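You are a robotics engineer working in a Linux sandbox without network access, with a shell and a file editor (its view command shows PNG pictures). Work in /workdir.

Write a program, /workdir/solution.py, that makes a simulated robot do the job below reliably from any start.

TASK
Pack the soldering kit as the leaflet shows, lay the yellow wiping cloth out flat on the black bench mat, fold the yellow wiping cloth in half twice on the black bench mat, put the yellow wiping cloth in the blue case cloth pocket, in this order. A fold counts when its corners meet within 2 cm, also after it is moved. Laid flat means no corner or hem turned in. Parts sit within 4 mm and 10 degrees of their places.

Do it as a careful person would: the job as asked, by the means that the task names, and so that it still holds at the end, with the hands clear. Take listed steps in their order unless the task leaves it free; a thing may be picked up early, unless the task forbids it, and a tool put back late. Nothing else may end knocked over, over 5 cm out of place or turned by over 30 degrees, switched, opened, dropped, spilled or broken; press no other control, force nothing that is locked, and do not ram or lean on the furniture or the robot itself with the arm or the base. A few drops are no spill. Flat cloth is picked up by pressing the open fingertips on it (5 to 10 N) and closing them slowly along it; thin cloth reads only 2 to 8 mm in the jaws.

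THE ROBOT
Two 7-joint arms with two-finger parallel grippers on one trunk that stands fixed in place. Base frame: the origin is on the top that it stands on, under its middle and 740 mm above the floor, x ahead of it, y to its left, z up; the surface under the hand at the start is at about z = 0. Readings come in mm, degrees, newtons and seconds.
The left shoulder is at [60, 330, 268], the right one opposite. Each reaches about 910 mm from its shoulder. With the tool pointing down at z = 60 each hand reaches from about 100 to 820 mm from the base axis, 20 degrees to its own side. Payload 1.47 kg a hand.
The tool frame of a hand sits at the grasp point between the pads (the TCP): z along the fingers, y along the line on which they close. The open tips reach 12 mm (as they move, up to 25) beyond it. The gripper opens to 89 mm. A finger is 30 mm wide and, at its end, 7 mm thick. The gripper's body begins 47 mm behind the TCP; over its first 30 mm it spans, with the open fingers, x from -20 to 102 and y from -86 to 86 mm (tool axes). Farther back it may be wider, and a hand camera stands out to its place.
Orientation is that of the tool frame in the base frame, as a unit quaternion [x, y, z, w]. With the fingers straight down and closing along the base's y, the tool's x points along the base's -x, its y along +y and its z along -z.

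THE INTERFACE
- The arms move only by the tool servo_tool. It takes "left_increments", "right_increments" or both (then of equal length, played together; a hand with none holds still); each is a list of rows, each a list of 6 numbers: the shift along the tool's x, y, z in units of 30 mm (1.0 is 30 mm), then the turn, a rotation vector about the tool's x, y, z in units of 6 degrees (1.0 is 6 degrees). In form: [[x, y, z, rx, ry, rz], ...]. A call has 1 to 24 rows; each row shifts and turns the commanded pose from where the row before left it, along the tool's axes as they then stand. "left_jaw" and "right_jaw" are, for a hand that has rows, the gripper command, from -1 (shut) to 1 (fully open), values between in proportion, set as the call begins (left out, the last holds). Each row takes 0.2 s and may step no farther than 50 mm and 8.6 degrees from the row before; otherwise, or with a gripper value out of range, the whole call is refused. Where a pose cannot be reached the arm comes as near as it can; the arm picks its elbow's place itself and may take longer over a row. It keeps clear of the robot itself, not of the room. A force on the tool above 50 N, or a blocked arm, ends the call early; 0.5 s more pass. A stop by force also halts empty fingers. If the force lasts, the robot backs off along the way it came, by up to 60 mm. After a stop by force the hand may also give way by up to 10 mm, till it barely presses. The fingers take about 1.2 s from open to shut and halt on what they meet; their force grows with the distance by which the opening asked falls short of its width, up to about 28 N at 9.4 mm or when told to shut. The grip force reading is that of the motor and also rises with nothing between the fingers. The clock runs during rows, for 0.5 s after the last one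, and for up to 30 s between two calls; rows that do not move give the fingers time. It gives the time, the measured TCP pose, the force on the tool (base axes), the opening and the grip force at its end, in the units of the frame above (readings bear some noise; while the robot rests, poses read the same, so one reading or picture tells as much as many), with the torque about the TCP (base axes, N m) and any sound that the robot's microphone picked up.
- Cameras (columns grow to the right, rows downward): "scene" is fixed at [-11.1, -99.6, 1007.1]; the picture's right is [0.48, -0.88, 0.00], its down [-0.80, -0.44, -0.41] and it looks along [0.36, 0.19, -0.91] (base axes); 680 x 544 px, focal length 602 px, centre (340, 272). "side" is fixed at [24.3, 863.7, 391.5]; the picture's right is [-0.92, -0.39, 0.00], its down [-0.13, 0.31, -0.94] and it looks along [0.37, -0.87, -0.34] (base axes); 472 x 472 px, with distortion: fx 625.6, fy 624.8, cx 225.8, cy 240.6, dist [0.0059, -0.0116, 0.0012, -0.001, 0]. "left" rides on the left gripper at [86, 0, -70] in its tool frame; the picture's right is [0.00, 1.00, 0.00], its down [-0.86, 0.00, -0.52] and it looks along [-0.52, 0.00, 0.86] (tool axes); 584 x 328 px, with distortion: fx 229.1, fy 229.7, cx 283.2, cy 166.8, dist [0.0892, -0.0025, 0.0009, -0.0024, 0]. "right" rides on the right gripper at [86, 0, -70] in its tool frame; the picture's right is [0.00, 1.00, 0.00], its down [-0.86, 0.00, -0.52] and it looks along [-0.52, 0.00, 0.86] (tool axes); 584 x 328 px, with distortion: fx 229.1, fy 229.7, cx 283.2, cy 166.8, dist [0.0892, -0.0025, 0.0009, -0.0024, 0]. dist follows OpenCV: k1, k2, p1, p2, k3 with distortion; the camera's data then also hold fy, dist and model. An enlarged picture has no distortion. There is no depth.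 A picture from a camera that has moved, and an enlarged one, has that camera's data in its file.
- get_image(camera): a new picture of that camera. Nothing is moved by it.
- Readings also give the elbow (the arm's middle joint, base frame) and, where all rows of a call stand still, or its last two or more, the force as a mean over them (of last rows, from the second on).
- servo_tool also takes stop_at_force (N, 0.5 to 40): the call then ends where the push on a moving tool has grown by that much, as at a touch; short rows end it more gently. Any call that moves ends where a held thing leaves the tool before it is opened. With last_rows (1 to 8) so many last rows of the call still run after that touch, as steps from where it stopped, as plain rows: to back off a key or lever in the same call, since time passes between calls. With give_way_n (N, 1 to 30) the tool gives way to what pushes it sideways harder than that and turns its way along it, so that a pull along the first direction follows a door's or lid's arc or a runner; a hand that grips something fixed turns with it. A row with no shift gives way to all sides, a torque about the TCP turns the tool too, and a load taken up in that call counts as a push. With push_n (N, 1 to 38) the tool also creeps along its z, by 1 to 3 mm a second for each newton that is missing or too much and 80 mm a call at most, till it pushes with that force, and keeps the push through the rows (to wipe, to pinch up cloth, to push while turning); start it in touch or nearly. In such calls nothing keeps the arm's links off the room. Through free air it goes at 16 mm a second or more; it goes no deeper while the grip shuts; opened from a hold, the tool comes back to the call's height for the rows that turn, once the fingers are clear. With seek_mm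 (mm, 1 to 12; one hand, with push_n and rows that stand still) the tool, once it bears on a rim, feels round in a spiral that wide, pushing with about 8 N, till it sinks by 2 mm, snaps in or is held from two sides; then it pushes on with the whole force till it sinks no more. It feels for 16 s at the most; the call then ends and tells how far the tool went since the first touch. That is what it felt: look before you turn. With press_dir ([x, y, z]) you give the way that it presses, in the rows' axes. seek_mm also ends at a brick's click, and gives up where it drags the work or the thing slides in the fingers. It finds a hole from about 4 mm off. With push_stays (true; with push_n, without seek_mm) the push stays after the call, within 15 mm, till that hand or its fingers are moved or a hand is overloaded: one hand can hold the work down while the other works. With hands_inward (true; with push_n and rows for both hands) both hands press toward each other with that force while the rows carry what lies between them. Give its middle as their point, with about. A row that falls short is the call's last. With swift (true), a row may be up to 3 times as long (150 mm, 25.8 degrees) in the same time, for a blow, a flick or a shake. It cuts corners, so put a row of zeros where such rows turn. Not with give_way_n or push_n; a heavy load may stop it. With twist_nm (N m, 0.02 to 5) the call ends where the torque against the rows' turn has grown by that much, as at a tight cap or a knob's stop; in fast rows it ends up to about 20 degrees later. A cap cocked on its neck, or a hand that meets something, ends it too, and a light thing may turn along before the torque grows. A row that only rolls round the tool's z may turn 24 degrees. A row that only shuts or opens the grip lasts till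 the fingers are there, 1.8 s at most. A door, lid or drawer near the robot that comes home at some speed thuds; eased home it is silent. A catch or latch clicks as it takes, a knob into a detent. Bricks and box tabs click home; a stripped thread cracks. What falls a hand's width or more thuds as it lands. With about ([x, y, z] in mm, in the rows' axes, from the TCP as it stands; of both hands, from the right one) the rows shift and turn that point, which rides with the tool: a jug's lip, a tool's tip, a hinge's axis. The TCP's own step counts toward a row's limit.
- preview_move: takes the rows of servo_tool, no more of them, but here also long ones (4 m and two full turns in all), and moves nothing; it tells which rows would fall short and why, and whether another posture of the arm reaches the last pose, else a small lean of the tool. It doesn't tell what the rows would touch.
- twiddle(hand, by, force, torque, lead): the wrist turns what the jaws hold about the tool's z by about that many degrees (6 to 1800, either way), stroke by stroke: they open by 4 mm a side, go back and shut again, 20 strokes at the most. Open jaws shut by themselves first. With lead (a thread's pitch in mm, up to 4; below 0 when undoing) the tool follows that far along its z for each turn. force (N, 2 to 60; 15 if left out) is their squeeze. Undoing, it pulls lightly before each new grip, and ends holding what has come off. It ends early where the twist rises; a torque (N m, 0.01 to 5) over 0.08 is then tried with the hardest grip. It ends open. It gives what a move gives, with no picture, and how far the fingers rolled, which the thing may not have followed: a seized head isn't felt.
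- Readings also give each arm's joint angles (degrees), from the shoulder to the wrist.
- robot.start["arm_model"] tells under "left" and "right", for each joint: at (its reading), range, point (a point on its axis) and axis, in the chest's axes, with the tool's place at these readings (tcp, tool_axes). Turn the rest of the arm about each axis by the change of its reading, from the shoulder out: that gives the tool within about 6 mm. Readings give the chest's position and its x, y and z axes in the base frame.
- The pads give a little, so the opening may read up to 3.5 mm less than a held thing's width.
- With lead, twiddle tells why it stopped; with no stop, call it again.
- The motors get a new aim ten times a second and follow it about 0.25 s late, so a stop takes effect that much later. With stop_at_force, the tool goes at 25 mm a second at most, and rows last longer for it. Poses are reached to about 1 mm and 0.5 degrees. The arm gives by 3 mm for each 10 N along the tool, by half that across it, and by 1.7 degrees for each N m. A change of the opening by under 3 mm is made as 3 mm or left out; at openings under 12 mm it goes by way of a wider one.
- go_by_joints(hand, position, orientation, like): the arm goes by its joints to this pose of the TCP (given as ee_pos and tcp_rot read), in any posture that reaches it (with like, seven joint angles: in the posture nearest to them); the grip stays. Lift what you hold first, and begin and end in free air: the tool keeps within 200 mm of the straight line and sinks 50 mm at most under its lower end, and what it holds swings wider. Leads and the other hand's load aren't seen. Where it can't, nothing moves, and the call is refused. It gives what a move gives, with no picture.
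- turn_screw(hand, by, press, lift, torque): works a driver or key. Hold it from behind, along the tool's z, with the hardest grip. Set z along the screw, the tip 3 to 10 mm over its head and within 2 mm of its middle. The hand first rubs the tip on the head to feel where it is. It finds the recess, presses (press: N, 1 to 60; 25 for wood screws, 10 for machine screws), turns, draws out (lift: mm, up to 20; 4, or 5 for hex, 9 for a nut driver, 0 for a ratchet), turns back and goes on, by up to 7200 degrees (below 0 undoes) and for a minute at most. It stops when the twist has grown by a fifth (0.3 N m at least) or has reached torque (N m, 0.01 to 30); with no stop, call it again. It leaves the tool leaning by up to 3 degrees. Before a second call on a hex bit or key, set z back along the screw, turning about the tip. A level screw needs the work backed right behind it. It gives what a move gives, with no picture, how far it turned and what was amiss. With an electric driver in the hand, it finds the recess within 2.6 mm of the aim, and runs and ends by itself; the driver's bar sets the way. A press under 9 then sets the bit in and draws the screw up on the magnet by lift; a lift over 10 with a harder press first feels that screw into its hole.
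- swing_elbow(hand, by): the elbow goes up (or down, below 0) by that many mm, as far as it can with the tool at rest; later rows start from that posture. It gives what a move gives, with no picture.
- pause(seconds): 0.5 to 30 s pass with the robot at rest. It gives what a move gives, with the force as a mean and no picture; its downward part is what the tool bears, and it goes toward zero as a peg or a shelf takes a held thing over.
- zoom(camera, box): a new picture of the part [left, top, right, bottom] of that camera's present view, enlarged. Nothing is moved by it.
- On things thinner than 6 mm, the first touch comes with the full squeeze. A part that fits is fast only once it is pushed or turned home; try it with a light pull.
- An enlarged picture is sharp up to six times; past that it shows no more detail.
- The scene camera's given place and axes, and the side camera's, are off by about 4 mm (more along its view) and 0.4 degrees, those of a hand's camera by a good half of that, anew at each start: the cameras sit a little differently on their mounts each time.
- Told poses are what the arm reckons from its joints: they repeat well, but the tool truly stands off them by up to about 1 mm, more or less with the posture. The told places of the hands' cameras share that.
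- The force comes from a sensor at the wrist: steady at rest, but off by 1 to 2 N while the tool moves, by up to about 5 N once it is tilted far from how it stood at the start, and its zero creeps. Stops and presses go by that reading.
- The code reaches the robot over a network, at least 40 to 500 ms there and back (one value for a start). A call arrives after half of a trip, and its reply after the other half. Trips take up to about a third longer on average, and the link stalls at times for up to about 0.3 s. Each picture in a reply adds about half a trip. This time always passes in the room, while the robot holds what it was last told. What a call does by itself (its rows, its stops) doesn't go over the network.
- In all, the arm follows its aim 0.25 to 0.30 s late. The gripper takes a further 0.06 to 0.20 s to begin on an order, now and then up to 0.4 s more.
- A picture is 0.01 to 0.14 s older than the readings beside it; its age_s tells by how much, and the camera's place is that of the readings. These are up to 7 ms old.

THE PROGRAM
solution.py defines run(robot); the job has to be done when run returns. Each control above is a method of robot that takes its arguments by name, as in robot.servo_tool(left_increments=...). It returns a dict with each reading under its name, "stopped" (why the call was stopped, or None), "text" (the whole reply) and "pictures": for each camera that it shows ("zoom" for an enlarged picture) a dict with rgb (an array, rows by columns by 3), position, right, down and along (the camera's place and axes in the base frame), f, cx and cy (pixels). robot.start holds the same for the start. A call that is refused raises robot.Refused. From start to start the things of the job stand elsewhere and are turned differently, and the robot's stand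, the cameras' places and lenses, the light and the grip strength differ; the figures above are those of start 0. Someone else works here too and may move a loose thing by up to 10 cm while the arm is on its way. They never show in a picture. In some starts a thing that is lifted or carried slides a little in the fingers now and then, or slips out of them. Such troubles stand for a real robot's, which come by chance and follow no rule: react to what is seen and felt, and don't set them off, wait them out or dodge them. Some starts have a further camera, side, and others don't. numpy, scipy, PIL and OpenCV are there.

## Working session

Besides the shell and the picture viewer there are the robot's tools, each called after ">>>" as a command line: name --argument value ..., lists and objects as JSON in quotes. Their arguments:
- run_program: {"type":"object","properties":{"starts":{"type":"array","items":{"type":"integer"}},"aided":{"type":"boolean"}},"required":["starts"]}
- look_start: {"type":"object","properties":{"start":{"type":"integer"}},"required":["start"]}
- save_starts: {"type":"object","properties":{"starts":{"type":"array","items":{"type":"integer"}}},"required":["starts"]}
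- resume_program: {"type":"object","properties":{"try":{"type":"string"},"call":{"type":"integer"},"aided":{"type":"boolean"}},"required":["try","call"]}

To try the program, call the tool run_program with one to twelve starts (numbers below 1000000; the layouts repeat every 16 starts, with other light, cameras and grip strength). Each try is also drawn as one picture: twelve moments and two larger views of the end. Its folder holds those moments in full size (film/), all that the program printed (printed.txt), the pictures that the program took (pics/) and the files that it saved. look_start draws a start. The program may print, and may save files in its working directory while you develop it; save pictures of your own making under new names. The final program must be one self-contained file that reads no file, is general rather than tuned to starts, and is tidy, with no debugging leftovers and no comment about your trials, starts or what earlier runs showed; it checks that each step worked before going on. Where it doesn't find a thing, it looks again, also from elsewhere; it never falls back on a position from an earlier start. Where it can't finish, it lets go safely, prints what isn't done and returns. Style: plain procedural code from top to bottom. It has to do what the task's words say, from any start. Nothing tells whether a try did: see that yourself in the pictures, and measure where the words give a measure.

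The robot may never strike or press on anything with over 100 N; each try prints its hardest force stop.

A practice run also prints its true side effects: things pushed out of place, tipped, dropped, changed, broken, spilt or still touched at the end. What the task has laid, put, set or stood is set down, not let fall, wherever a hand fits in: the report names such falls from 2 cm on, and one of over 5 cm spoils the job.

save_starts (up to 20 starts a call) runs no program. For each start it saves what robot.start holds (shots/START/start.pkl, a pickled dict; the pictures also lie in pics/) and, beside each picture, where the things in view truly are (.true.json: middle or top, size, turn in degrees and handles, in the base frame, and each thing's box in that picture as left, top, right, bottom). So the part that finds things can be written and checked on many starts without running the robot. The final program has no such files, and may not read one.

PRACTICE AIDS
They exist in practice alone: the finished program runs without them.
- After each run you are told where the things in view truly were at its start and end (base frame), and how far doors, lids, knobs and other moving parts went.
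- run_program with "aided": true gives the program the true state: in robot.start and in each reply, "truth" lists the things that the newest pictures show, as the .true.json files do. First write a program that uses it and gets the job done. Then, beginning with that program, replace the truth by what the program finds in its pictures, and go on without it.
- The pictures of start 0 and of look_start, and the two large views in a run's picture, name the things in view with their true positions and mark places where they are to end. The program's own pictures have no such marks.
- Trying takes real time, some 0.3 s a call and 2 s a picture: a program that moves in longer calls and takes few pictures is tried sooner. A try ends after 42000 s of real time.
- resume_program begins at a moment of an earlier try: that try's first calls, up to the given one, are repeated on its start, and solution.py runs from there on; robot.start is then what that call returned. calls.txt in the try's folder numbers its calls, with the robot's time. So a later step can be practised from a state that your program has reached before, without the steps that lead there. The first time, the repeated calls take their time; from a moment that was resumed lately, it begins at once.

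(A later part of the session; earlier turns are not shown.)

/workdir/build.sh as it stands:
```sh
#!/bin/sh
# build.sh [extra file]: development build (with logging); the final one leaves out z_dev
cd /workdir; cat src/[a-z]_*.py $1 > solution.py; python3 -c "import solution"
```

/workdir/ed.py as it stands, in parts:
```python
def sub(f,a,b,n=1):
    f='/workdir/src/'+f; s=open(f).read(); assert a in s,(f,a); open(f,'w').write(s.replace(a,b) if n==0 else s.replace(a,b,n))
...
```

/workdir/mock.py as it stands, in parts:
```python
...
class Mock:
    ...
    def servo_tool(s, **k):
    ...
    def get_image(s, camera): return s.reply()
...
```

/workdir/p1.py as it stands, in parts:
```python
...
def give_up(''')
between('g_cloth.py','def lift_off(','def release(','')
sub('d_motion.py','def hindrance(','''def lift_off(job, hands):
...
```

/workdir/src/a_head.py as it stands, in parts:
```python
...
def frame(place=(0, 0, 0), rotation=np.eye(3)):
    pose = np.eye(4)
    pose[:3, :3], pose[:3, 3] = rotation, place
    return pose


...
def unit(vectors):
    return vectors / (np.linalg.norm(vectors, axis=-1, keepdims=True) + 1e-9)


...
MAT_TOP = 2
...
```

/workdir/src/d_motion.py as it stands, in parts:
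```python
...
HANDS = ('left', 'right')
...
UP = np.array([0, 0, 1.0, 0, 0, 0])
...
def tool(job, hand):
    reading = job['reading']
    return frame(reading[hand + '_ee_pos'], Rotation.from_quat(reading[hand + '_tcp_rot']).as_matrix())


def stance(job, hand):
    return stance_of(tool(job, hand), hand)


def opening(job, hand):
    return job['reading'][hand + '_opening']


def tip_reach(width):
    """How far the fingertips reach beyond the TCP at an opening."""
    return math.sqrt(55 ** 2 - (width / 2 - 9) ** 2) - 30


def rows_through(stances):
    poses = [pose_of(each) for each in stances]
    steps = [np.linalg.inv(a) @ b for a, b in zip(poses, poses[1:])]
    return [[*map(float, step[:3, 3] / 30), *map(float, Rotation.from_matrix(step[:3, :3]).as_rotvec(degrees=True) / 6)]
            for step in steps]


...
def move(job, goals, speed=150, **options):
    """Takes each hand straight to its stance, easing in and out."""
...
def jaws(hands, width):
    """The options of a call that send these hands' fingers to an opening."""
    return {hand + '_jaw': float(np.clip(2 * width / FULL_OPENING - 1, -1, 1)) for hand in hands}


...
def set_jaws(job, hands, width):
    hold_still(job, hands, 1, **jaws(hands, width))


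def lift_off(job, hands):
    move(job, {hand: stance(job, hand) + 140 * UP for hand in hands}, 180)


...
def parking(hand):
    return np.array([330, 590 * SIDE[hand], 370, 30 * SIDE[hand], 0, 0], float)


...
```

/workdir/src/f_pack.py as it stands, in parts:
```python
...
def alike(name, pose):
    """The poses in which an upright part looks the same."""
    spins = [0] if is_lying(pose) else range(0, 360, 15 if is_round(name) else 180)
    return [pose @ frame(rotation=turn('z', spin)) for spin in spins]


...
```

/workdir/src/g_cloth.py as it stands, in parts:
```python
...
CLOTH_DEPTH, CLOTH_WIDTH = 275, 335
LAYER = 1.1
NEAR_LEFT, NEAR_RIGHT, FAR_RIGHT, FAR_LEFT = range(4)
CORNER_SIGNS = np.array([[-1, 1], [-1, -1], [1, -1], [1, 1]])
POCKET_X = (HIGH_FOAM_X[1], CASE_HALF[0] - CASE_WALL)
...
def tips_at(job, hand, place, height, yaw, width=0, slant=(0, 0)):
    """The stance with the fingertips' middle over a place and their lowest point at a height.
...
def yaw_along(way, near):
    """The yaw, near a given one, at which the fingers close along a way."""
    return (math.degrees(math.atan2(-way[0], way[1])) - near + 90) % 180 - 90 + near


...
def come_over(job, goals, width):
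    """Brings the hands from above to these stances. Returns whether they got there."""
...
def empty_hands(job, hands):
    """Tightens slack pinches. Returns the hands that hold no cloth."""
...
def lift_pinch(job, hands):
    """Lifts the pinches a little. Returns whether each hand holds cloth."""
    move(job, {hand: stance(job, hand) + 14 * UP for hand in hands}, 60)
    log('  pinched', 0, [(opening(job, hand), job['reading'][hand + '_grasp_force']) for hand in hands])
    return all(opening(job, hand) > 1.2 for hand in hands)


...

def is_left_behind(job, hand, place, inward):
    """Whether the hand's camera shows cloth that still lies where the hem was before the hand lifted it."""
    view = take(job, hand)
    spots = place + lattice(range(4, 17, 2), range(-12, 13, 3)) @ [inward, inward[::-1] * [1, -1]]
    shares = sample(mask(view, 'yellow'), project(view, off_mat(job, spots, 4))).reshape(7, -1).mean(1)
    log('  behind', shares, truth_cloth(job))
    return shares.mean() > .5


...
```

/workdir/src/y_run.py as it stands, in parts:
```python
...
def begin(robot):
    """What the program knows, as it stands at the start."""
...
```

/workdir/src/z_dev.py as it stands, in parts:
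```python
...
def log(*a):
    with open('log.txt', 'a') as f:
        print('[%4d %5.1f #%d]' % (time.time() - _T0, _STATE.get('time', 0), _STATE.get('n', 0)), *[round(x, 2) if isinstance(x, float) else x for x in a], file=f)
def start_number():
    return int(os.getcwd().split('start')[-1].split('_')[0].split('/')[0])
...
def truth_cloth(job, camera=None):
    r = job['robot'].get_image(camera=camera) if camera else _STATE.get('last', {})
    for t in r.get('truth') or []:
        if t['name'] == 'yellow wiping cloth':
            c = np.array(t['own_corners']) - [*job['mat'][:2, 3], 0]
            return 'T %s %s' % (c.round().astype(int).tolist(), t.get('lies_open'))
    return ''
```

```bash
cd /workdir; cat ed.py; python3 - <<'E'
from ed import *
sub('g_cloth', '''def is_left_behind(''', '''def finger_loads(job, hand, free, inward):
    """How hard the inner and the outer finger press down, against a reading taken in free air."""
    rotation, width = tool(job, hand)[:3, :3], opening(job, hand)
    force, torque = (np.subtract(job['reading'][hand + key], free[hand + key]) @ rotation for key in ('_force', '_ft_torque'))
    excess = -(1000 * torque[0] + tip_reach(width) * force[1]) / (width / 2 + 3.5) * np.sign(rotation[:2, 1] @ inward)
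    return (excess - force[2]) / 2, (-excess - force[2]) / 2


def pinch_layers(job, hand, place, inward, yaw, layers, reach, floor=MAT_TOP, loads=(4, 4), ease=0):
    """Pins the layers a reach from their hems with one finger and gathers them with the other, which slides on the mat.

    The fingers close in steps; after each, the hand's height and lean are set so that both go on pressing alike.
    """
    def at(width, height, step):
        slant = math.degrees(math.atan(step / (max(width, 8) + 7)))
        return tips_at(job, hand, place + (reach - max(width, 6) / 2) * inward, height, yaw_along(inward, yaw), width, -slant * inward)
    wide, height, step = reach + 6 + layers, floor - 1.5, PRESSED_LAYER * layers
    aim = at(wide, floor + 3 + layers, step)
    if not come_over(job, {hand: aim}, wide):
        return False
    free, notes = job['reading'], []
    for width in (wide, wide, *np.linspace(wide, 12, round(wide / 8)), 0):
        goal = at(width, height + ease * (width == 0), step)
        rows = rows_through([aim, (aim + goal) / 2, goal] if width in (wide, 0) else [aim, goal])
        job['reading'], aim = job['robot'].servo_tool(**{hand + '_increments': rows}, **jaws([hand], width)), goal
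        inner, outer = np.subtract(finger_loads(job, hand, free, inward), loads)
        notes.append('%.0f:%.0f/%.0f h%.1f s%.1f%s' % (opening(job, hand), inner + loads[0], outer + loads[1], height, step, '!' * bool(job['reading']['stopped'])))
        if job['reading']['stopped'] and 'left the tool' not in job['reading']['stopped']:
            log('  STOP in pinch', notes)
            return False
        height += .25 * np.clip(inner + outer, -8, 8)
        step += .1 * np.clip(inner - outer, -8, 8) * (width > 20)
    log('  loads', ' '.join(notes))
    return not empty_hands(job, [hand]) and lift_pinch(job, [hand])


def is_left_behind(''')
sub('g_cloth','LAYER = 1.1\n','LAYER = 1.1\nPRESSED_LAYER = .75\n')
E
cat > /tmp/e.py <<'E'
def _run(robot):
    job = begin(robot)
    move(job, {h: parking(h) for h in HANDS}, 240)
    T = {t['name']: t for t in job['robot'].start['truth'] + job['robot'].get_image(camera='scene')['truth']}
    job['mat'] = frame((*T['black bench mat']['top'][:2], 0))
    job['case'] = frame((345, job['mat'][1, 3] + 330, 0))
    c = np.array(T['yellow wiping cloth']['own_corners'])[:, :2] - job['mat'][:2, 3]
    k = start_number() // 16 % 12
    reaches = [24, 27, 30, 33, 36, 39, 42, 45, 48, 52, 56, 60]
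    inward = unit(c[2] - c[1])
    side = inward[::-1] * [-1, 1]
    for hand, place, way, yaw, reach in (('right', c[2] + 45 * side, -inward, -90, reaches[k]), ('left', c[1] + 45 * side, inward, 90, reaches[(k + 6) % 12])):
        ok = pinch_layers(job, hand, place, way, yaw, 1, reach, 0)
        log('RESULT', hand, reach, ok, opening(job, hand), truth_cloth(job, hand))
        move(job, {hand: stance(job, hand) - 8 * UP})
        set_jaws(job, [hand], 50)
        lift_off(job, [hand])
        move(job, {hand: parking(hand)}, 240)
E
./build.sh /tmp/e.py; python3 mock.py 0; tail -3 /tmp/mock/x_start0/log.txt | cut -c1-200
```

```text
def sub(f,a,b,n=1):
    f='/workdir/src/'+f; s=open(f).read(); assert a in s,(f,a); open(f,'w').write(s.replace(a,b) if n==0 else s.replace(a,b,n))
def between(f,a,b,new):
    f='/workdir/src/'+f; s=open(f).read(); i=s.index(a); j=s.index(b,i) if b else len(s); open(f,'w').write(s[:i]+new+s[j:])
0 ok, sim 3
         ^^^^^^^^^^^^
NameError: name 'pinch_layers' is not defined. Did you mean: 'pinch_hems'?

Traceback (most recent call last):
  File "<stdin>", line 2, in <module>
  File "/workdir/ed.py", line 2, in sub
    f='/workdir/src/'+f; s=open(f).read(); assert a in s,(f,a); open(f,'w').write(s.replace(a,b) if n==0 else s.replace(a,b,n))
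                           ~~~~^^^
FileNotFoundError: [Errno 2] No such file or directory: '/workdir/src/g_cloth'
```

```bash
cd /workdir; python3 - <<'E'
from ed import *
sub('g_cloth.py', '''def is_left_behind(''', '''def finger_loads(job, hand, free, inward):
    """How hard the inner and the outer finger press down, against a reading taken in free air."""
    rotation, width = tool(job, hand)[:3, :3], opening(job, hand)
    force, torque = (np.subtract(job['reading'][hand + key], free[hand + key]) @ rotation for key in ('_force', '_ft_torque'))
    excess = -(1000 * torque[0] + tip_reach(width) * force[1]) / (width / 2 + 3.5) * np.sign(rotation[:2, 1] @ inward)
    return (excess - force[2]) / 2, (-excess - force[2]) / 2


def pinch_layers(job, hand, place, inward, yaw, layers, reach, floor=MAT_TOP, loads=(4, 4), ease=0):
    """Pins the layers a reach from their hems with one finger and gathers them with the other, which slides on the mat.

    The fingers close in steps; after each, the hand's height and lean are set so that both go on pressing alike.
    """
    def at(width, height, step):
        slant = math.degrees(math.atan(step / (max(width, 8) + 7)))
        return tips_at(job, hand, place + (reach - max(width, 6) / 2) * inward, height, yaw_along(inward, yaw), width, -slant * inward)
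    wide, height, step = reach + 6 + layers, floor - 1.5, PRESSED_LAYER * layers
    aim = at(wide, floor + 3 + layers, step)
    if not come_over(job, {hand: aim}, wide):
        return False
    free, notes = job['reading'], []
    for width in (wide, wide, *np.linspace(wide, 12, round(wide / 8)), 0):
        goal = at(width, height + ease * (width == 0), step)
        rows = rows_through([aim, (aim + goal) / 2, goal] if width in (wide, 0) else [aim, goal])
        job['reading'], aim = job['robot'].servo_tool(**{hand + '_increments': rows}, **jaws([hand], width)), goal
        inner, outer = np.subtract(finger_loads(job, hand, free, inward), loads)
        notes.append('%.0f:%.0f/%.0f h%.1f s%.1f%s' % (opening(job, hand), inner + loads[0], outer + loads[1], height, step, '!' * bool(job['reading']['stopped'])))
        if job['reading']['stopped'] and 'left the tool' not in job['reading']['stopped']:
            log('  STOP in pinch', notes)
            return False
        height += .25 * np.clip(inner + outer, -8, 8)
        step += .1 * np.clip(inner - outer, -8, 8) * (width > 20)
    log('  loads', ' '.join(notes))
    return not empty_hands(job, [hand]) and lift_pinch(job, [hand])


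def is_left_behind(''')
sub('g_cloth.py','LAYER = 1.1\n','LAYER = 1.1\nPRESSED_LAYER = .75\n')
E
./build.sh /tmp/e.py; python3 mock.py 0; tail -3 /tmp/mock/x_start0/log.txt | cut -c1-200
```

```text
0 ok, sim 49
[   0  40.0 #36]   shut 1 [(3.0, 0.1)]
[   0  40.9 #37]   pinched 0 [(3.0, 0.1)]
[   0  40.9 #38] RESULT left 42 True 3.0 T [[-147, -148, 3], [-154, -327, 1], [119, -354, 1], [124, -119, 4]] 0.64
```

>>> run_program --starts '[2496,2513,2530,2548,2566,2583,2601,2618,2636,2653,2670,2672]' --aided true

```text
start 2496: the program ran to its end; ended at 53 s after 28 calls; force stops 0; side effects: none; picture: runs/050_start2496/film.png
truly, at the start (base frame, mm): orange gas can middle [416.0, -84.0, 55.0], turned -84.0 degrees; heat gel bottle middle [418.0, 152.0, 40.0], turned -45.0 degrees; red fitting brush middle [262.0, 80.0, 13.0], turned -93.0 degrees; blue fitting brush middle [235.0, 25.0, 13.0], turned -85.0 degrees; small flux tin middle [388.0, 42.0, 18.0], turned 101.0 degrees; green solder reel middle [335.0, 143.0, 23.0], turned 116.0 degrees; red tape spool middle [408.0, -26.0, 14.0], turned -177.0 degrees; brown abrasive block middle [288.0, -53.0, 15.0], turned -81.0 degrees; small olive box middle [221.0, 145.0, 16.0], turned 37.0 degrees; yellow wiping cloth middle [309.0, -221.0, 6.0], its own corners [[175.0, -148.0, 3.0], [168.0, -327.0, 1.0], [441.0, -354.0, 1.0], [446.0, -119.0, 4.0]], 64% lying open; black bench mat top [322.0, 0.0, 2.0], turned 90.0 degrees; blue case cloth pocket top [431.0, 330.0, 4.0], turned 90.0 degrees; soldering kit leaflet middle [595.0, -10.0, 133.0], turned -90.0 degrees; yellow pipe tail middle [363.0, -386.0, 49.0], turned 90.0 degrees; blue pipe tail middle [311.0, -386.0, 49.0],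 turned 90.0 degrees; red pipe tail middle [259.0, -386.0, 49.0], turned 90.0 degrees
truly, at the end (base frame, mm): orange gas can middle [416.0, -84.0, 55.0], turned -84.0 degrees; heat gel bottle middle [418.0, 152.0, 40.0], turned -45.0 degrees; red fitting brush middle [262.0, 80.0, 13.0], turned -93.0 degrees; blue fitting brush middle [235.0, 25.0, 13.0], turned -85.0 degrees; small flux tin middle [388.0, 42.0, 18.0], turned 101.0 degrees; green solder reel middle [335.0, 143.0, 23.0], turned 116.0 degrees; red tape spool middle [408.0, -26.0, 14.0], turned -177.0 degrees; brown abrasive block middle [288.0, -53.0, 15.0], turned -81.0 degrees; small olive box middle [221.0, 145.0, 16.0], turned 37.0 degrees; yellow wiping cloth middle [313.0, -221.0, 5.0], its own corners [[175.0, -148.0, 3.0], [179.0, -337.0, 1.0], [448.0, -345.0, 1.0], [446.0, -119.0, 4.0]], 64% lying open; black bench mat top [322.0, 0.0, 2.0], turned 90.0 degrees; blue case cloth pocket top [431.0, 330.0, 4.0], turned 90.0 degrees; manifold leaflet middle [509.0, -670.0, 133.0], turned -90.0 degrees; blue pipe tail middle [311.0, -386.0, 49.0], turned 90.0 degrees; yellow pipe tail middle [363.0, -386.0, 49.0], turned 90.0 degrees; push-fit stop end middle [182.0, -606.0, 15.0], turned 90.0 degrees

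start 2513: the program ran to its end; ended at 52 s after 29 calls; force stops 0; side effects: none; picture: runs/050_start2513/film.png
truly, at the start (base frame, mm): orange gas can middle [440.0, -15.0, 55.0], turned 139.0 degrees; heat gel bottle middle [247.0, -41.0, 40.0], turned -171.0 degrees; red fitting brush middle [275.0, 75.0, 13.0], turned -90.0 degrees; blue fitting brush middle [287.0, 26.0, 13.0], turned -93.0 degrees; small flux tin middle [424.0, 115.0, 18.0], turned -41.0 degrees; green solder reel middle [227.0, 134.0, 23.0], turned 167.0 degrees; red tape spool middle [327.0, 139.0, 14.0], turned 10.0 degrees; brown abrasive block middle [147.0, 41.0, 15.0], turned 78.0 degrees; small olive box middle [148.0, 140.0, 16.0], turned -98.0 degrees; yellow wiping cloth middle [303.0, -231.0, 9.0], its own corners [[169.0, -156.0, 3.0], [162.0, -336.0, 1.0], [435.0, -362.0, 1.0], [440.0, -127.0, 3.0]], 64% lying open; black bench mat top [322.0, 0.0, 2.0], turned 90.0 degrees; blue case cloth pocket top [431.0, 330.0, 4.0], turned 90.0 degrees; soldering kit leaflet middle [595.0, -10.0, 133.0], turned -90.0 degrees; blue soldering case middle [345.0, 330.0, 19.0], turned -90.0 degrees; yellow pipe tail middle [363.0, -386.0, 49.0], turned 90.0 degrees; blue pipe tail middle [311.0, -386.0, 49.0], turned 90.0 degrees
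truly, at the end (base frame, mm): orange gas can middle [440.0, -15.0, 55.0], turned 139.0 degrees; heat gel bottle middle [247.0, -41.0, 40.0], turned -171.0 degrees; red fitting brush middle [275.0, 75.0, 13.0], turned -90.0 degrees; blue fitting brush middle [287.0, 26.0, 13.0], turned -93.0 degrees; small flux tin middle [424.0, 115.0, 18.0], turned -41.0 degrees; green solder reel middle [227.0, 134.0, 23.0], turned 167.0 degrees; red tape spool middle [327.0, 139.0, 14.0], turned 10.0 degrees; brown abrasive block middle [147.0, 41.0, 15.0], turned 78.0 degrees; small olive box middle [148.0, 140.0, 16.0], turned -98.0 degrees; yellow wiping cloth middle [311.0, -231.0, 5.0], its own corners [[169.0, -156.0, 3.0], [178.0, -349.0, 1.0], [449.0, -361.0, 1.0], [440.0, -127.0, 4.0]], 65% lying open; black bench mat top [322.0, 0.0, 2.0], turned 90.0 degrees; blue case cloth pocket top [431.0, 330.0, 4.0], turned 90.0 degrees; manifold leaflet middle [509.0, -670.0, 133.0], turned -90.0 degrees; blue pipe tail middle [311.0, -386.0, 49.0], turned 90.0 degrees; yellow pipe tail middle [363.0, -386.0, 49.0], turned 90.0 degrees; push-fit stop end middle [182.0, -606.0, 15.0], turned 90.0 degrees

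start 2530: the program ran to its end; ended at 58 s after 31 calls; force stops 0; side effects: none; picture: runs/050_start2530/film.png
truly, at the start (base frame, mm): orange gas can middle [353.0, -46.0, 55.0], turned 63.0 degrees; heat gel bottle middle [300.0, 157.0, 40.0], turned 151.0 degrees; red fitting brush middle [269.0, 68.0, 13.0], turned -103.0 degrees; blue fitting brush middle [240.0, -13.0, 13.0], turned -92.0 degrees; small flux tin middle [386.0, 68.0, 18.0], turned -91.0 degrees; green solder reel middle [393.0, 159.0, 23.0], turned 167.0 degrees; red tape spool middle [424.0, -3.0, 14.0], turned -36.0 degrees; brown abrasive block middle [174.0, -62.0, 15.0], turned -7.0 degrees; small olive box middle [197.0, 145.0, 16.0], turned -27.0 degrees; yellow wiping cloth middle [309.0, -221.0, 6.0], its own corners [[175.0, -148.0, 3.0], [167.0, -327.0, 1.0], [441.0, -354.0, 1.0], [446.0, -120.0, 4.0]], 64% lying open; black bench mat top [322.0, 0.0, 2.0], turned 90.0 degrees; blue case cloth pocket top [431.0, 330.0, 4.0], turned 90.0 degrees; blue soldering case middle [345.0, 330.0, 19.0], turned -90.0 degrees; soldering kit leaflet middle [595.0, -10.0, 133.0], turned -90.0 degrees; yellow pipe tail middle [363.0, -386.0, 49.0], turned 90.0 degrees; blue pipe tail middle [311.0, -386.0, 49.0], turned 90.0 degrees
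truly, at the end (base frame, mm): orange gas can middle [353.0, -46.0, 55.0], turned 63.0 degrees; heat gel bottle middle [300.0, 157.0, 40.0], turned 151.0 degrees; red fitting brush middle [269.0, 68.0, 13.0], turned -103.0 degrees; blue fitting brush middle [240.0, -13.0, 13.0], turned -92.0 degrees; small flux tin middle [386.0, 68.0, 18.0], turned -91.0 degrees; green solder reel middle [393.0, 159.0, 23.0], turned 167.0 degrees; red tape spool middle [424.0, -3.0, 14.0], turned -36.0 degrees; brown abrasive block middle [174.0, -62.0, 15.0], turned -7.0 degrees; small olive box middle [197.0, 145.0, 16.0], turned -27.0 degrees; yellow wiping cloth middle [310.0, -221.0, 6.0], its own corners [[175.0, -148.0, 3.0], [170.0, -330.0, 1.0], [441.0, -349.0, 1.0], [446.0, -120.0, 4.0]], 63% lying open; black bench mat top [322.0, 0.0, 2.0], turned 90.0 degrees; blue case cloth pocket top [431.0, 330.0, 4.0], turned 90.0 degrees; manifold leaflet middle [509.0, -670.0, 133.0], turned -90.0 degrees; new cartridge middle [205.0, 665.0, 30.0], turned 90.0 degrees; push-fit stop end middle [194.0, -553.0, 15.0], turned 90.0 degrees; blue pipe tail middle [311.0, -386.0, 49.0], turned 90.0 degrees

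start 2548: the program ran to its end; ended at 52 s after 29 calls; force stops 0; side effects: none; picture: runs/050_start2548/film.png
truly, at the start (base frame, mm): orange gas can middle [437.0, 115.0, 55.0], turned 47.0 degrees; heat gel bottle middle [234.0, 137.0, 40.0], turned 13.0 degrees; red fitting brush middle [278.0, 68.0, 13.0], turned -98.0 degrees; blue fitting brush middle [273.0, 4.0, 13.0], turned -80.0 degrees; small flux tin middle [424.0, -73.0, 18.0], turned 137.0 degrees; green solder reel middle [349.0, 143.0, 23.0], turned -91.0 degrees; red tape spool middle [253.0, -90.0, 14.0], turned -122.0 degrees; brown abrasive block middle [158.0, 26.0, 15.0], turned -56.0 degrees; small olive box middle [383.0, 38.0, 16.0], turned 100.0 degrees; yellow wiping cloth middle [309.0, -221.0, 6.0], its own corners [[175.0, -148.0, 3.0], [168.0, -327.0, 1.0], [441.0, -354.0, 1.0], [446.0, -119.0, 4.0]], 64% lying open; black bench mat top [322.0, 0.0, 2.0], turned 90.0 degrees; blue case cloth pocket top [431.0, 330.0, 4.0], turned 90.0 degrees; soldering kit leaflet middle [595.0, -10.0, 133.0], turned -90.0 degrees; yellow pipe tail middle [363.0, -386.0, 49.0], turned 90.0 degrees; blue pipe tail middle [311.0, -386.0, 49.0], turned 90.0 degrees; white pipe liner middle [363.0, -434.0, 17.0], turned 90.0 degrees
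truly, at the end (base frame, mm): orange gas can middle [437.0, 115.0, 55.0], turned 47.0 degrees; heat gel bottle middle [234.0, 137.0, 40.0], turned 13.0 degrees; red fitting brush middle [278.0, 68.0, 13.0], turned -98.0 degrees; blue fitting brush middle [273.0, 4.0, 13.0], turned -80.0 degrees; small flux tin middle [424.0, -73.0, 18.0], turned 137.0 degrees; green solder reel middle [349.0, 143.0, 23.0], turned -91.0 degrees; red tape spool middle [253.0, -90.0, 14.0], turned -122.0 degrees; brown abrasive block middle [158.0, 26.0, 15.0], turned -56.0 degrees; small olive box middle [383.0, 38.0, 16.0], turned 100.0 degrees; yellow wiping cloth middle [309.0, -221.0, 6.0], its own corners [[175.0, -148.0, 3.0], [169.0, -330.0, 1.0], [440.0, -351.0, 1.0], [446.0, -119.0, 4.0]], 64% lying open; black bench mat top [322.0, 0.0, 2.0], turned 90.0 degrees; blue case cloth pocket top [431.0, 330.0, 4.0], turned 90.0 degrees; manifold leaflet middle [509.0, -670.0, 133.0], turned -90.0 degrees; new cartridge middle [205.0, 665.0, 30.0], turned 90.0 degrees; blue pipe tail middle [311.0, -386.0, 49.0], turned 90.0 degrees; yellow pipe tail middle [363.0, -386.0, 49.0], turned 90.0 degrees

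start 2566: the program ran to its end; ended at 51 s after 29 calls; force stops 0; side effects: none; picture: runs/050_start2566/film.png
truly, at the start (base frame, mm): orange gas can middle [426.0, -42.0, 55.0], turned -14.0 degrees; heat gel bottle middle [400.0, 42.0, 40.0], turned 58.0 degrees; red fitting brush middle [299.0, 78.0, 13.0], turned -91.0 degrees; blue fitting brush middle [295.0, 28.0, 13.0], turned -90.0 degrees; small flux tin middle [338.0, -61.0, 18.0], turned -90.0 degrees; green solder reel middle [388.0, 146.0, 23.0], turned -134.0 degrees; red tape spool middle [233.0, -70.0, 14.0], turned 8.0 degrees; brown abrasive block middle [169.0, -12.0, 15.0], turned 106.0 degrees; small olive box middle [293.0, 140.0, 16.0], turned -148.0 degrees; yellow wiping cloth middle [309.0, -221.0, 6.0], its own corners [[175.0, -148.0, 3.0], [168.0, -327.0, 1.0], [441.0, -354.0, 1.0], [446.0, -119.0, 4.0]], 64% lying open; black bench mat top [322.0, 0.0, 2.0], turned 90.0 degrees; blue case cloth pocket top [431.0, 330.0, 4.0], turned 90.0 degrees; yellow pipe tail middle [363.0, -386.0, 49.0], turned 90.0 degrees; soldering kit leaflet middle [595.0, -10.0, 133.0], turned -90.0 degrees; blue pipe tail middle [311.0, -386.0, 49.0], turned 90.0 degrees; red pipe tail middle [259.0, -386.0, 49.0], turned 90.0 degrees
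truly, at the end (base frame, mm): orange gas can middle [426.0, -42.0, 55.0], turned -14.0 degrees; heat gel bottle middle [400.0, 42.0, 40.0], turned 58.0 degrees; red fitting brush middle [299.0, 78.0, 13.0], turned -91.0 degrees; blue fitting brush middle [295.0, 28.0, 13.0], turned -90.0 degrees; small flux tin middle [338.0, -61.0, 18.0], turned -90.0 degrees; green solder reel middle [388.0, 146.0, 23.0], turned -134.0 degrees; red tape spool middle [233.0, -70.0, 14.0], turned 8.0 degrees; brown abrasive block middle [169.0, -12.0, 15.0], turned 106.0 degrees; small olive box middle [293.0, 140.0, 16.0], turned -148.0 degrees; yellow wiping cloth middle [310.0, -222.0, 6.0], its own corners [[175.0, -148.0, 3.0], [171.0, -334.0, 1.0], [440.0, -349.0, 1.0], [446.0, -119.0, 4.0]], 64% lying open; black bench mat top [322.0, 0.0, 2.0], turned 90.0 degrees; blue case cloth pocket top [431.0, 330.0, 4.0], turned 90.0 degrees; manifold leaflet middle [509.0, -670.0, 133.0], turned -90.0 degrees; new cartridge middle [205.0, 665.0, 30.0], turned 90.0 degrees; blue pipe tail middle [311.0, -386.0, 49.0], turned 90.0 degrees; push-fit stop end middle [194.0, -553.0, 15.0], turned 90.0 degrees

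start 2583: the program ran to its end; ended at 51 s after 30 calls; force stops 0; side effects: none; picture: runs/050_start2583/film.png
truly, at the start (base frame, mm): orange gas can middle [412.0, 37.0, 55.0], turned 143.0 degrees; heat gel bottle middle [316.0, 139.0, 40.0], turned -6.0 degrees; red fitting brush middle [275.0, 75.0, 13.0], turned -90.0 degrees; blue fitting brush middle [299.0, 26.0, 13.0], turned -87.0 degrees; small flux tin middle [343.0, -44.0, 18.0], turned 78.0 degrees; green solder reel middle [194.0, 127.0, 23.0], turned 86.0 degrees; red tape spool middle [417.0, 113.0, 14.0], turned -161.0 degrees; brown abrasive block middle [213.0, -64.0, 15.0], turned -103.0 degrees; small olive box middle [252.0, 148.0, 16.0], turned -88.0 degrees; yellow wiping cloth middle [321.0, -236.0, 10.0], its own corners [[188.0, -158.0, 3.0], [180.0, -339.0, 1.0], [453.0, -366.0, 1.0], [459.0, -132.0, 3.0]], 64% lying open; black bench mat top [323.0, 0.0, 2.0], turned 90.0 degrees; blue case cloth pocket top [431.0, 330.0, 4.0], turned 90.0 degrees; soldering kit leaflet middle [595.0, -10.0, 133.0], turned -90.0 degrees; yellow pipe tail middle [363.0, -386.0, 49.0], turned 90.0 degrees; blue soldering case middle [345.0, 330.0, 19.0], turned -90.0 degrees; blue pipe tail middle [311.0, -386.0, 49.0], turned 90.0 degrees
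truly, at the end (base frame, mm): orange gas can middle [412.0, 37.0, 55.0], turned 143.0 degrees; heat gel bottle middle [316.0, 139.0, 40.0], turned -6.0 degrees; red fitting brush middle [275.0, 75.0, 13.0], turned -90.0 degrees; blue fitting brush middle [299.0, 26.0, 13.0], turned -87.0 degrees; small flux tin middle [343.0, -44.0, 18.0], turned 78.0 degrees; green solder reel middle [194.0, 127.0, 23.0], turned 86.0 degrees; red tape spool middle [417.0, 113.0, 14.0], turned -161.0 degrees; brown abrasive block middle [213.0, -64.0, 15.0], turned -103.0 degrees; small olive box middle [252.0, 148.0, 16.0], turned -88.0 degrees; yellow wiping cloth middle [322.0, -238.0, 10.0], its own corners [[188.0, -158.0, 3.0], [182.0, -341.0, 1.0], [453.0, -361.0, 1.0], [459.0, -132.0, 3.0]], 63% lying open; black bench mat top [323.0, 0.0, 2.0], turned 90.0 degrees; blue case cloth pocket top [431.0, 330.0, 4.0], turned 90.0 degrees; manifold leaflet middle [509.0, -670.0, 133.0], turned -90.0 degrees; new cartridge middle [205.0, 665.0, 30.0], turned 90.0 degrees; push-fit stop end middle [194.0, -553.0, 15.0], turned 90.0 degrees; blue pipe tail middle [311.0, -386.0, 49.0], turned 90.0 degrees

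start 2601: the program ran to its end; ended at 54 s after 32 calls; force stops 0; side effects: none; picture: runs/050_start2601/film.png
truly, at the start (base frame, mm): orange gas can middle [422.0, 76.0, 55.0], turned -108.0 degrees; heat gel bottle middle [442.0, 143.0, 40.0], turned -30.0 degrees; red fitting brush middle [272.0, 73.0, 13.0], turned -88.0 degrees; blue fitting brush middle [283.0, 17.0, 13.0], turned -102.0 degrees; small flux tin middle [434.0, -56.0, 18.0], turned -84.0 degrees; green solder reel middle [345.0, 158.0, 23.0], turned -143.0 degrees; red tape spool middle [342.0, -101.0, 14.0], turned 2.0 degrees; brown abrasive block middle [157.0, -32.0, 15.0], turned 14.0 degrees; small olive box middle [204.0, 136.0, 16.0], turned -97.0 degrees; yellow wiping cloth middle [309.0, -221.0, 6.0], its own corners [[175.0, -148.0, 3.0], [168.0, -327.0, 1.0], [441.0, -354.0, 1.0], [446.0, -119.0, 4.0]], 64% lying open; black bench mat top [322.0, 0.0, 2.0], turned 90.0 degrees; blue case cloth pocket top [431.0, 330.0, 4.0], turned 90.0 degrees; soldering kit leaflet middle [595.0, -10.0, 133.0], turned -90.0 degrees; blue soldering case middle [345.0, 330.0, 19.0], turned -90.0 degrees; yellow pipe tail middle [363.0, -386.0, 49.0], turned 90.0 degrees; blue pipe tail middle [311.0, -386.0, 49.0], turned 90.0 degrees
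truly, at the end (base frame, mm): orange gas can middle [422.0, 76.0, 55.0], turned -108.0 degrees; heat gel bottle middle [442.0, 143.0, 40.0], turned -30.0 degrees; red fitting brush middle [272.0, 73.0, 13.0], turned -88.0 degrees; blue fitting brush middle [283.0, 17.0, 13.0], turned -102.0 degrees; small flux tin middle [434.0, -56.0, 18.0], turned -84.0 degrees; green solder reel middle [345.0, 158.0, 23.0], turned -143.0 degrees; red tape spool middle [342.0, -101.0, 14.0], turned 2.0 degrees; brown abrasive block middle [157.0, -32.0, 15.0], turned 14.0 degrees; small olive box middle [204.0, 136.0, 16.0], turned -97.0 degrees; yellow wiping cloth middle [309.0, -221.0, 6.0], its own corners [[175.0, -148.0, 3.0], [168.0, -330.0, 1.0], [437.0, -349.0, 1.0], [446.0, -119.0, 4.0]], 63% lying open; black bench mat top [322.0, 0.0, 2.0], turned 90.0 degrees; blue case cloth pocket top [431.0, 330.0, 4.0], turned 90.0 degrees; manifold leaflet middle [509.0, -670.0, 133.0], turned -90.0 degrees; new cartridge middle [205.0, 665.0, 30.0], turned 90.0 degrees; push-fit stop end middle [194.0, -553.0, 15.0], turned 90.0 degrees; blue pipe tail middle [311.0, -386.0, 49.0], turned 90.0 degrees

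start 2618: the program ran to its end; ended at 52 s after 30 calls; force stops 0; side effects: none; picture: runs/050_start2618/film.png
truly, at the start (base frame, mm): orange gas can middle [400.0, 23.0, 55.0], turned 100.0 degrees; heat gel bottle middle [413.0, 119.0, 40.0], turned 48.0 degrees; red fitting brush middle [272.0, 64.0, 13.0], turned -105.0 degrees; blue fitting brush middle [273.0, -33.0, 13.0], turned -107.0 degrees; small flux tin middle [423.0, -58.0, 18.0], turned -27.0 degrees; green solder reel middle [290.0, 146.0, 23.0], turned 38.0 degrees; red tape spool middle [149.0, 45.0, 14.0], turned -128.0 degrees; brown abrasive block middle [146.0, -36.0, 15.0], turned 162.0 degrees; small olive box middle [182.0, 160.0, 16.0], turned 69.0 degrees; yellow wiping cloth middle [309.0, -221.0, 6.0], its own corners [[175.0, -148.0, 3.0], [168.0, -327.0, 1.0], [441.0, -354.0, 1.0], [446.0, -119.0, 4.0]], 64% lying open; black bench mat top [322.0, 0.0, 2.0], turned 90.0 degrees; blue case cloth pocket top [431.0, 330.0, 4.0], turned 90.0 degrees; soldering kit leaflet middle [595.0, -10.0, 133.0], turned -90.0 degrees; blue soldering case middle [345.0, 330.0, 19.0], turned -90.0 degrees; yellow pipe tail middle [363.0, -386.0, 49.0], turned 90.0 degrees; blue pipe tail middle [311.0, -386.0, 49.0], turned 90.0 degrees
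truly, at the end (base frame, mm): orange gas can middle [400.0, 23.0, 55.0], turned 100.0 degrees; heat gel bottle middle [413.0, 119.0, 40.0], turned 48.0 degrees; red fitting brush middle [272.0, 64.0, 13.0], turned -105.0 degrees; blue fitting brush middle [273.0, -33.0, 13.0], turned -107.0 degrees; small flux tin middle [423.0, -58.0, 18.0], turned -27.0 degrees; green solder reel middle [290.0, 146.0, 23.0], turned 38.0 degrees; red tape spool middle [149.0, 45.0, 14.0], turned -128.0 degrees; brown abrasive block middle [146.0, -36.0, 15.0], turned 162.0 degrees; small olive box middle [182.0, 160.0, 16.0], turned 69.0 degrees; yellow wiping cloth middle [309.0, -221.0, 6.0], its own corners [[175.0, -148.0, 3.0], [169.0, -330.0, 1.0], [428.0, -352.0, 1.0], [446.0, -119.0, 4.0]], 63% lying open; black bench mat top [322.0, 0.0, 2.0], turned 90.0 degrees; blue case cloth pocket top [431.0, 330.0, 4.0], turned 90.0 degrees; manifold leaflet middle [509.0, -670.0, 133.0], turned -90.0 degrees; push-fit stop end middle [194.0, -553.0, 15.0], turned 90.0 degrees; blue pipe tail middle [311.0, -386.0, 49.0], turned 90.0 degrees; yellow pipe tail middle [363.0, -386.0, 49.0], turned 90.0 degrees

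start 2636: the program ran to its end; ended at 57 s after 31 calls; force stops 0; side effects: none; picture: runs/050_start2636/film.png
truly, at the start (base frame, mm): orange gas can middle [455.0, -57.0, 55.0], turned 147.0 degrees; heat gel bottle middle [426.0, 22.0, 40.0], turned 18.0 degrees; red fitting brush middle [281.0, 63.0, 13.0], turned -71.0 degrees; blue fitting brush middle [280.0, 0.0, 13.0], turned -90.0 degrees; small flux tin middle [353.0, -80.0, 18.0], turned 10.0 degrees; green solder reel middle [382.0, 130.0, 23.0], turned -97.0 degrees; red tape spool middle [153.0, -70.0, 14.0], turned 13.0 degrees; brown abrasive block middle [244.0, -71.0, 15.0], turned 41.0 degrees; small olive box middle [214.0, 135.0, 16.0], turned -163.0 degrees; yellow wiping cloth middle [309.0, -221.0, 6.0], its own corners [[175.0, -148.0, 3.0], [168.0, -327.0, 1.0], [441.0, -354.0, 1.0], [446.0, -119.0, 4.0]], 64% lying open; black bench mat top [322.0, 0.0, 2.0], turned 90.0 degrees; blue case cloth pocket top [431.0, 330.0, 4.0], turned 90.0 degrees; yellow pipe tail middle [363.0, -386.0, 49.0], turned 90.0 degrees; blue soldering case middle [345.0, 330.0, 19.0], turned -90.0 degrees; blue pipe tail middle [311.0, -386.0, 49.0], turned 90.0 degrees; red pipe tail middle [259.0, -386.0, 49.0], turned 90.0 degrees
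truly, at the end (base frame, mm): orange gas can middle [455.0, -57.0, 55.0], turned 147.0 degrees; heat gel bottle middle [426.0, 22.0, 40.0], turned 18.0 degrees; red fitting brush middle [281.0, 63.0, 13.0], turned -71.0 degrees; blue fitting brush middle [280.0, 0.0, 13.0], turned -90.0 degrees; small flux tin middle [353.0, -80.0, 18.0], turned 10.0 degrees; green solder reel middle [382.0, 130.0, 23.0], turned -97.0 degrees; red tape spool middle [153.0, -70.0, 14.0], turned 13.0 degrees; brown abrasive block middle [244.0, -71.0, 15.0], turned 41.0 degrees; small olive box middle [214.0, 135.0, 16.0], turned -163.0 degrees; yellow wiping cloth middle [310.0, -222.0, 6.0], its own corners [[175.0, -148.0, 3.0], [174.0, -335.0, 1.0], [437.0, -346.0, 1.0], [446.0, -119.0, 4.0]], 63% lying open; black bench mat top [322.0, 0.0, 2.0], turned 90.0 degrees; blue case cloth pocket top [431.0, 330.0, 4.0], turned 90.0 degrees; manifold leaflet middle [509.0, -670.0, 133.0], turned -90.0 degrees; new cartridge middle [205.0, 665.0, 30.0], turned 90.0 degrees; blue pipe tail middle [311.0, -386.0, 49.0], turned 90.0 degrees; pressure reducer leaflet middle [468.0, 805.0, 133.0], turned -90.0 degrees

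start 2653: the program ran to its end; ended at 77 s after 42 calls; force stops 0; side effects: none; picture: runs/050_start2653/film.png
truly, at the start (base frame, mm): orange gas can middle [250.0, 136.0, 55.0], turned -14.0 degrees; heat gel bottle middle [410.0, 126.0, 40.0], turned 23.0 degrees; red fitting brush middle [288.0, 69.0, 13.0], turned -90.0 degrees; blue fitting brush middle [286.0, -3.0, 13.0], turned -90.0 degrees; small flux tin middle [402.0, 56.0, 18.0], turned -2.0 degrees; green solder reel middle [356.0, -70.0, 23.0], turned 85.0 degrees; red tape spool middle [154.0, 45.0, 14.0], turned 54.0 degrees; brown abrasive block middle [247.0, -91.0, 15.0], turned -33.0 degrees; small olive box middle [165.0, 146.0, 16.0], turned -16.0 degrees; yellow wiping cloth middle [339.0, -221.0, 10.0], its own corners [[207.0, -139.0, 3.0], [196.0, -319.0, 1.0], [468.0, -352.0, 1.0], [479.0, -119.0, 3.0]], 64% lying open; black bench mat top [323.0, 0.0, 2.0], turned 90.0 degrees; blue case cloth pocket top [431.0, 330.0, 4.0], turned 90.0 degrees; soldering kit leaflet middle [595.0, -10.0, 133.0], turned -90.0 degrees; blue soldering case middle [345.0, 330.0, 19.0], turned -90.0 degrees; yellow pipe tail middle [363.0, -386.0, 49.0], turned 90.0 degrees; blue pipe tail middle [311.0, -386.0, 49.0], turned 90.0 degrees
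truly, at the end (base frame, mm): orange gas can middle [250.0, 136.0, 55.0], turned -14.0 degrees; heat gel bottle middle [410.0, 126.0, 40.0], turned 23.0 degrees; red fitting brush middle [288.0, 69.0, 13.0], turned -90.0 degrees; blue fitting brush middle [286.0, -3.0, 13.0], turned -90.0 degrees; small flux tin middle [402.0, 56.0, 18.0], turned -2.0 degrees; green solder reel middle [356.0, -70.0, 23.0], turned 85.0 degrees; red tape spool middle [154.0, 45.0, 14.0], turned 54.0 degrees; brown abrasive block middle [247.0, -91.0, 15.0], turned -33.0 degrees; small olive box middle [165.0, 146.0, 16.0], turned -16.0 degrees; yellow wiping cloth middle [340.0, -224.0, 10.0], its own corners [[207.0, -139.0, 3.0], [199.0, -318.0, 1.0], [460.0, -350.0, 1.0], [479.0, -119.0, 3.0]], 62% lying open; black bench mat top [323.0, 0.0, 2.0], turned 90.0 degrees; blue case cloth pocket top [431.0, 330.0, 4.0], turned 90.0 degrees; manifold leaflet middle [509.0, -670.0, 133.0], turned -90.0 degrees; blue pipe tail middle [311.0, -386.0, 49.0], turned 90.0 degrees; yellow pipe tail middle [363.0, -386.0, 49.0], turned 90.0 degrees; push-fit stop end middle [182.0, -606.0, 15.0], turned 90.0 degrees

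start 2670: the program ran to its end; ended at 69 s after 43 calls; force stops 0; side effects: none; picture: runs/050_start2670/film.png
truly, at the start (base frame, mm): orange gas can middle [407.0, 72.0, 55.0], turned -15.0 degrees; heat gel bottle middle [372.0, 142.0, 40.0], turned 36.0 degrees; red fitting brush middle [303.0, 54.0, 13.0], turned -81.0 degrees; blue fitting brush middle [368.0, -4.0, 13.0], turned -90.0 degrees; small flux tin middle [161.0, 74.0, 18.0], turned 126.0 degrees; green solder reel middle [298.0, 134.0, 23.0], turned 163.0 degrees; red tape spool middle [263.0, -79.0, 14.0], turned -82.0 degrees; brown abrasive block middle [201.0, -99.0, 15.0], turned -98.0 degrees; small olive box middle [215.0, 148.0, 16.0], turned -6.0 degrees; yellow wiping cloth middle [335.0, -220.0, 10.0], its own corners [[215.0, -136.0, 16.0], [192.0, -320.0, 1.0], [464.0, -350.0, 1.0], [475.0, -121.0, 3.0]], 64% lying open; black bench mat top [322.0, 0.0, 2.0], turned 90.0 degrees; blue case cloth pocket top [431.0, 330.0, 4.0], turned 90.0 degrees; soldering kit leaflet middle [595.0, -10.0, 133.0], turned -90.0 degrees; yellow pipe tail middle [363.0, -386.0, 49.0], turned 90.0 degrees; blue soldering case middle [345.0, 330.0, 19.0], turned -90.0 degrees; blue pipe tail middle [311.0, -386.0, 49.0], turned 90.0 degrees
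truly, at the end (base frame, mm): orange gas can middle [407.0, 72.0, 55.0], turned -15.0 degrees; heat gel bottle middle [372.0, 142.0, 40.0], turned 36.0 degrees; red fitting brush middle [303.0, 54.0, 13.0], turned -81.0 degrees; blue fitting brush middle [368.0, -4.0, 13.0], turned -90.0 degrees; small flux tin middle [161.0, 74.0, 18.0], turned 126.0 degrees; green solder reel middle [298.0, 134.0, 23.0], turned 163.0 degrees; red tape spool middle [263.0, -79.0, 14.0], turned -82.0 degrees; brown abrasive block middle [201.0, -99.0, 15.0], turned -98.0 degrees; small olive box middle [215.0, 148.0, 16.0], turned -6.0 degrees; yellow wiping cloth middle [335.0, -223.0, 9.0], its own corners [[215.0, -136.0, 16.0], [197.0, -321.0, 1.0], [442.0, -354.0, 1.0], [475.0, -121.0, 3.0]], 62% lying open; black bench mat top [322.0, 0.0, 2.0], turned 90.0 degrees; blue case cloth pocket top [431.0, 330.0, 4.0], turned 90.0 degrees; manifold leaflet middle [509.0, -670.0, 133.0], turned -90.0 degrees; new cartridge middle [205.0, 665.0, 30.0], turned 90.0 degrees; push-fit stop end middle [194.0, -553.0, 15.0], turned 90.0 degrees; blue pipe tail middle [311.0, -386.0, 49.0], turned 90.0 degrees

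start 2672: the program ran to its end; ended at 58 s after 34 calls; force stops 0; side effects: none; picture: runs/050_start2672/film.png
truly, at the start (base frame, mm): orange gas can middle [416.0, -84.0, 55.0], turned -84.0 degrees; heat gel bottle middle [418.0, 152.0, 40.0], turned -45.0 degrees; red fitting brush middle [262.0, 80.0, 13.0], turned -93.0 degrees; blue fitting brush middle [235.0, 25.0, 13.0], turned -85.0 degrees; small flux tin middle [388.0, 42.0, 18.0], turned 101.0 degrees; green solder reel middle [335.0, 143.0, 23.0], turned 116.0 degrees; red tape spool middle [408.0, -26.0, 14.0], turned -177.0 degrees; brown abrasive block middle [288.0, -53.0, 15.0], turned -81.0 degrees; small olive box middle [221.0, 145.0, 16.0], turned 37.0 degrees; yellow wiping cloth middle [309.0, -221.0, 6.0], its own corners [[175.0, -148.0, 3.0], [168.0, -327.0, 1.0], [441.0, -354.0, 1.0], [446.0, -119.0, 4.0]], 64% lying open; black bench mat top [322.0, 0.0, 2.0], turned 90.0 degrees; blue case cloth pocket top [431.0, 330.0, 4.0], turned 90.0 degrees; soldering kit leaflet middle [595.0, -10.0, 133.0], turned -90.0 degrees; blue soldering case middle [345.0, 330.0, 19.0], turned -90.0 degrees; yellow pipe tail middle [363.0, -386.0, 49.0], turned 90.0 degrees; blue pipe tail middle [311.0, -386.0, 49.0], turned 90.0 degrees
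truly, at the end (base frame, mm): orange gas can middle [416.0, -84.0, 55.0], turned -84.0 degrees; heat gel bottle middle [418.0, 152.0, 40.0], turned -45.0 degrees; red fitting brush middle [262.0, 80.0, 13.0], turned -93.0 degrees; blue fitting brush middle [235.0, 25.0, 13.0], turned -85.0 degrees; small flux tin middle [388.0, 42.0, 18.0], turned 101.0 degrees; green solder reel middle [335.0, 143.0, 23.0], turned 116.0 degrees; red tape spool middle [408.0, -26.0, 14.0], turned -177.0 degrees; brown abrasive block middle [288.0, -53.0, 15.0], turned -81.0 degrees; small olive box middle [221.0, 145.0, 16.0], turned 37.0 degrees; yellow wiping cloth middle [310.0, -221.0, 6.0], its own corners [[175.0, -148.0, 3.0], [173.0, -334.0, 1.0], [438.0, -339.0, 1.0], [446.0, -119.0, 4.0]], 62% lying open; black bench mat top [322.0, 0.0, 2.0], turned 90.0 degrees; blue case cloth pocket top [431.0, 330.0, 4.0], turned 90.0 degrees; manifold leaflet middle [509.0, -670.0, 133.0], turned -90.0 degrees; new cartridge middle [205.0, 665.0, 30.0], turned 90.0 degrees; blue pipe tail middle [311.0, -386.0, 49.0], turned 90.0 degrees; yellow pipe tail middle [363.0, -386.0, 49.0], turned 90.0 degrees
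```

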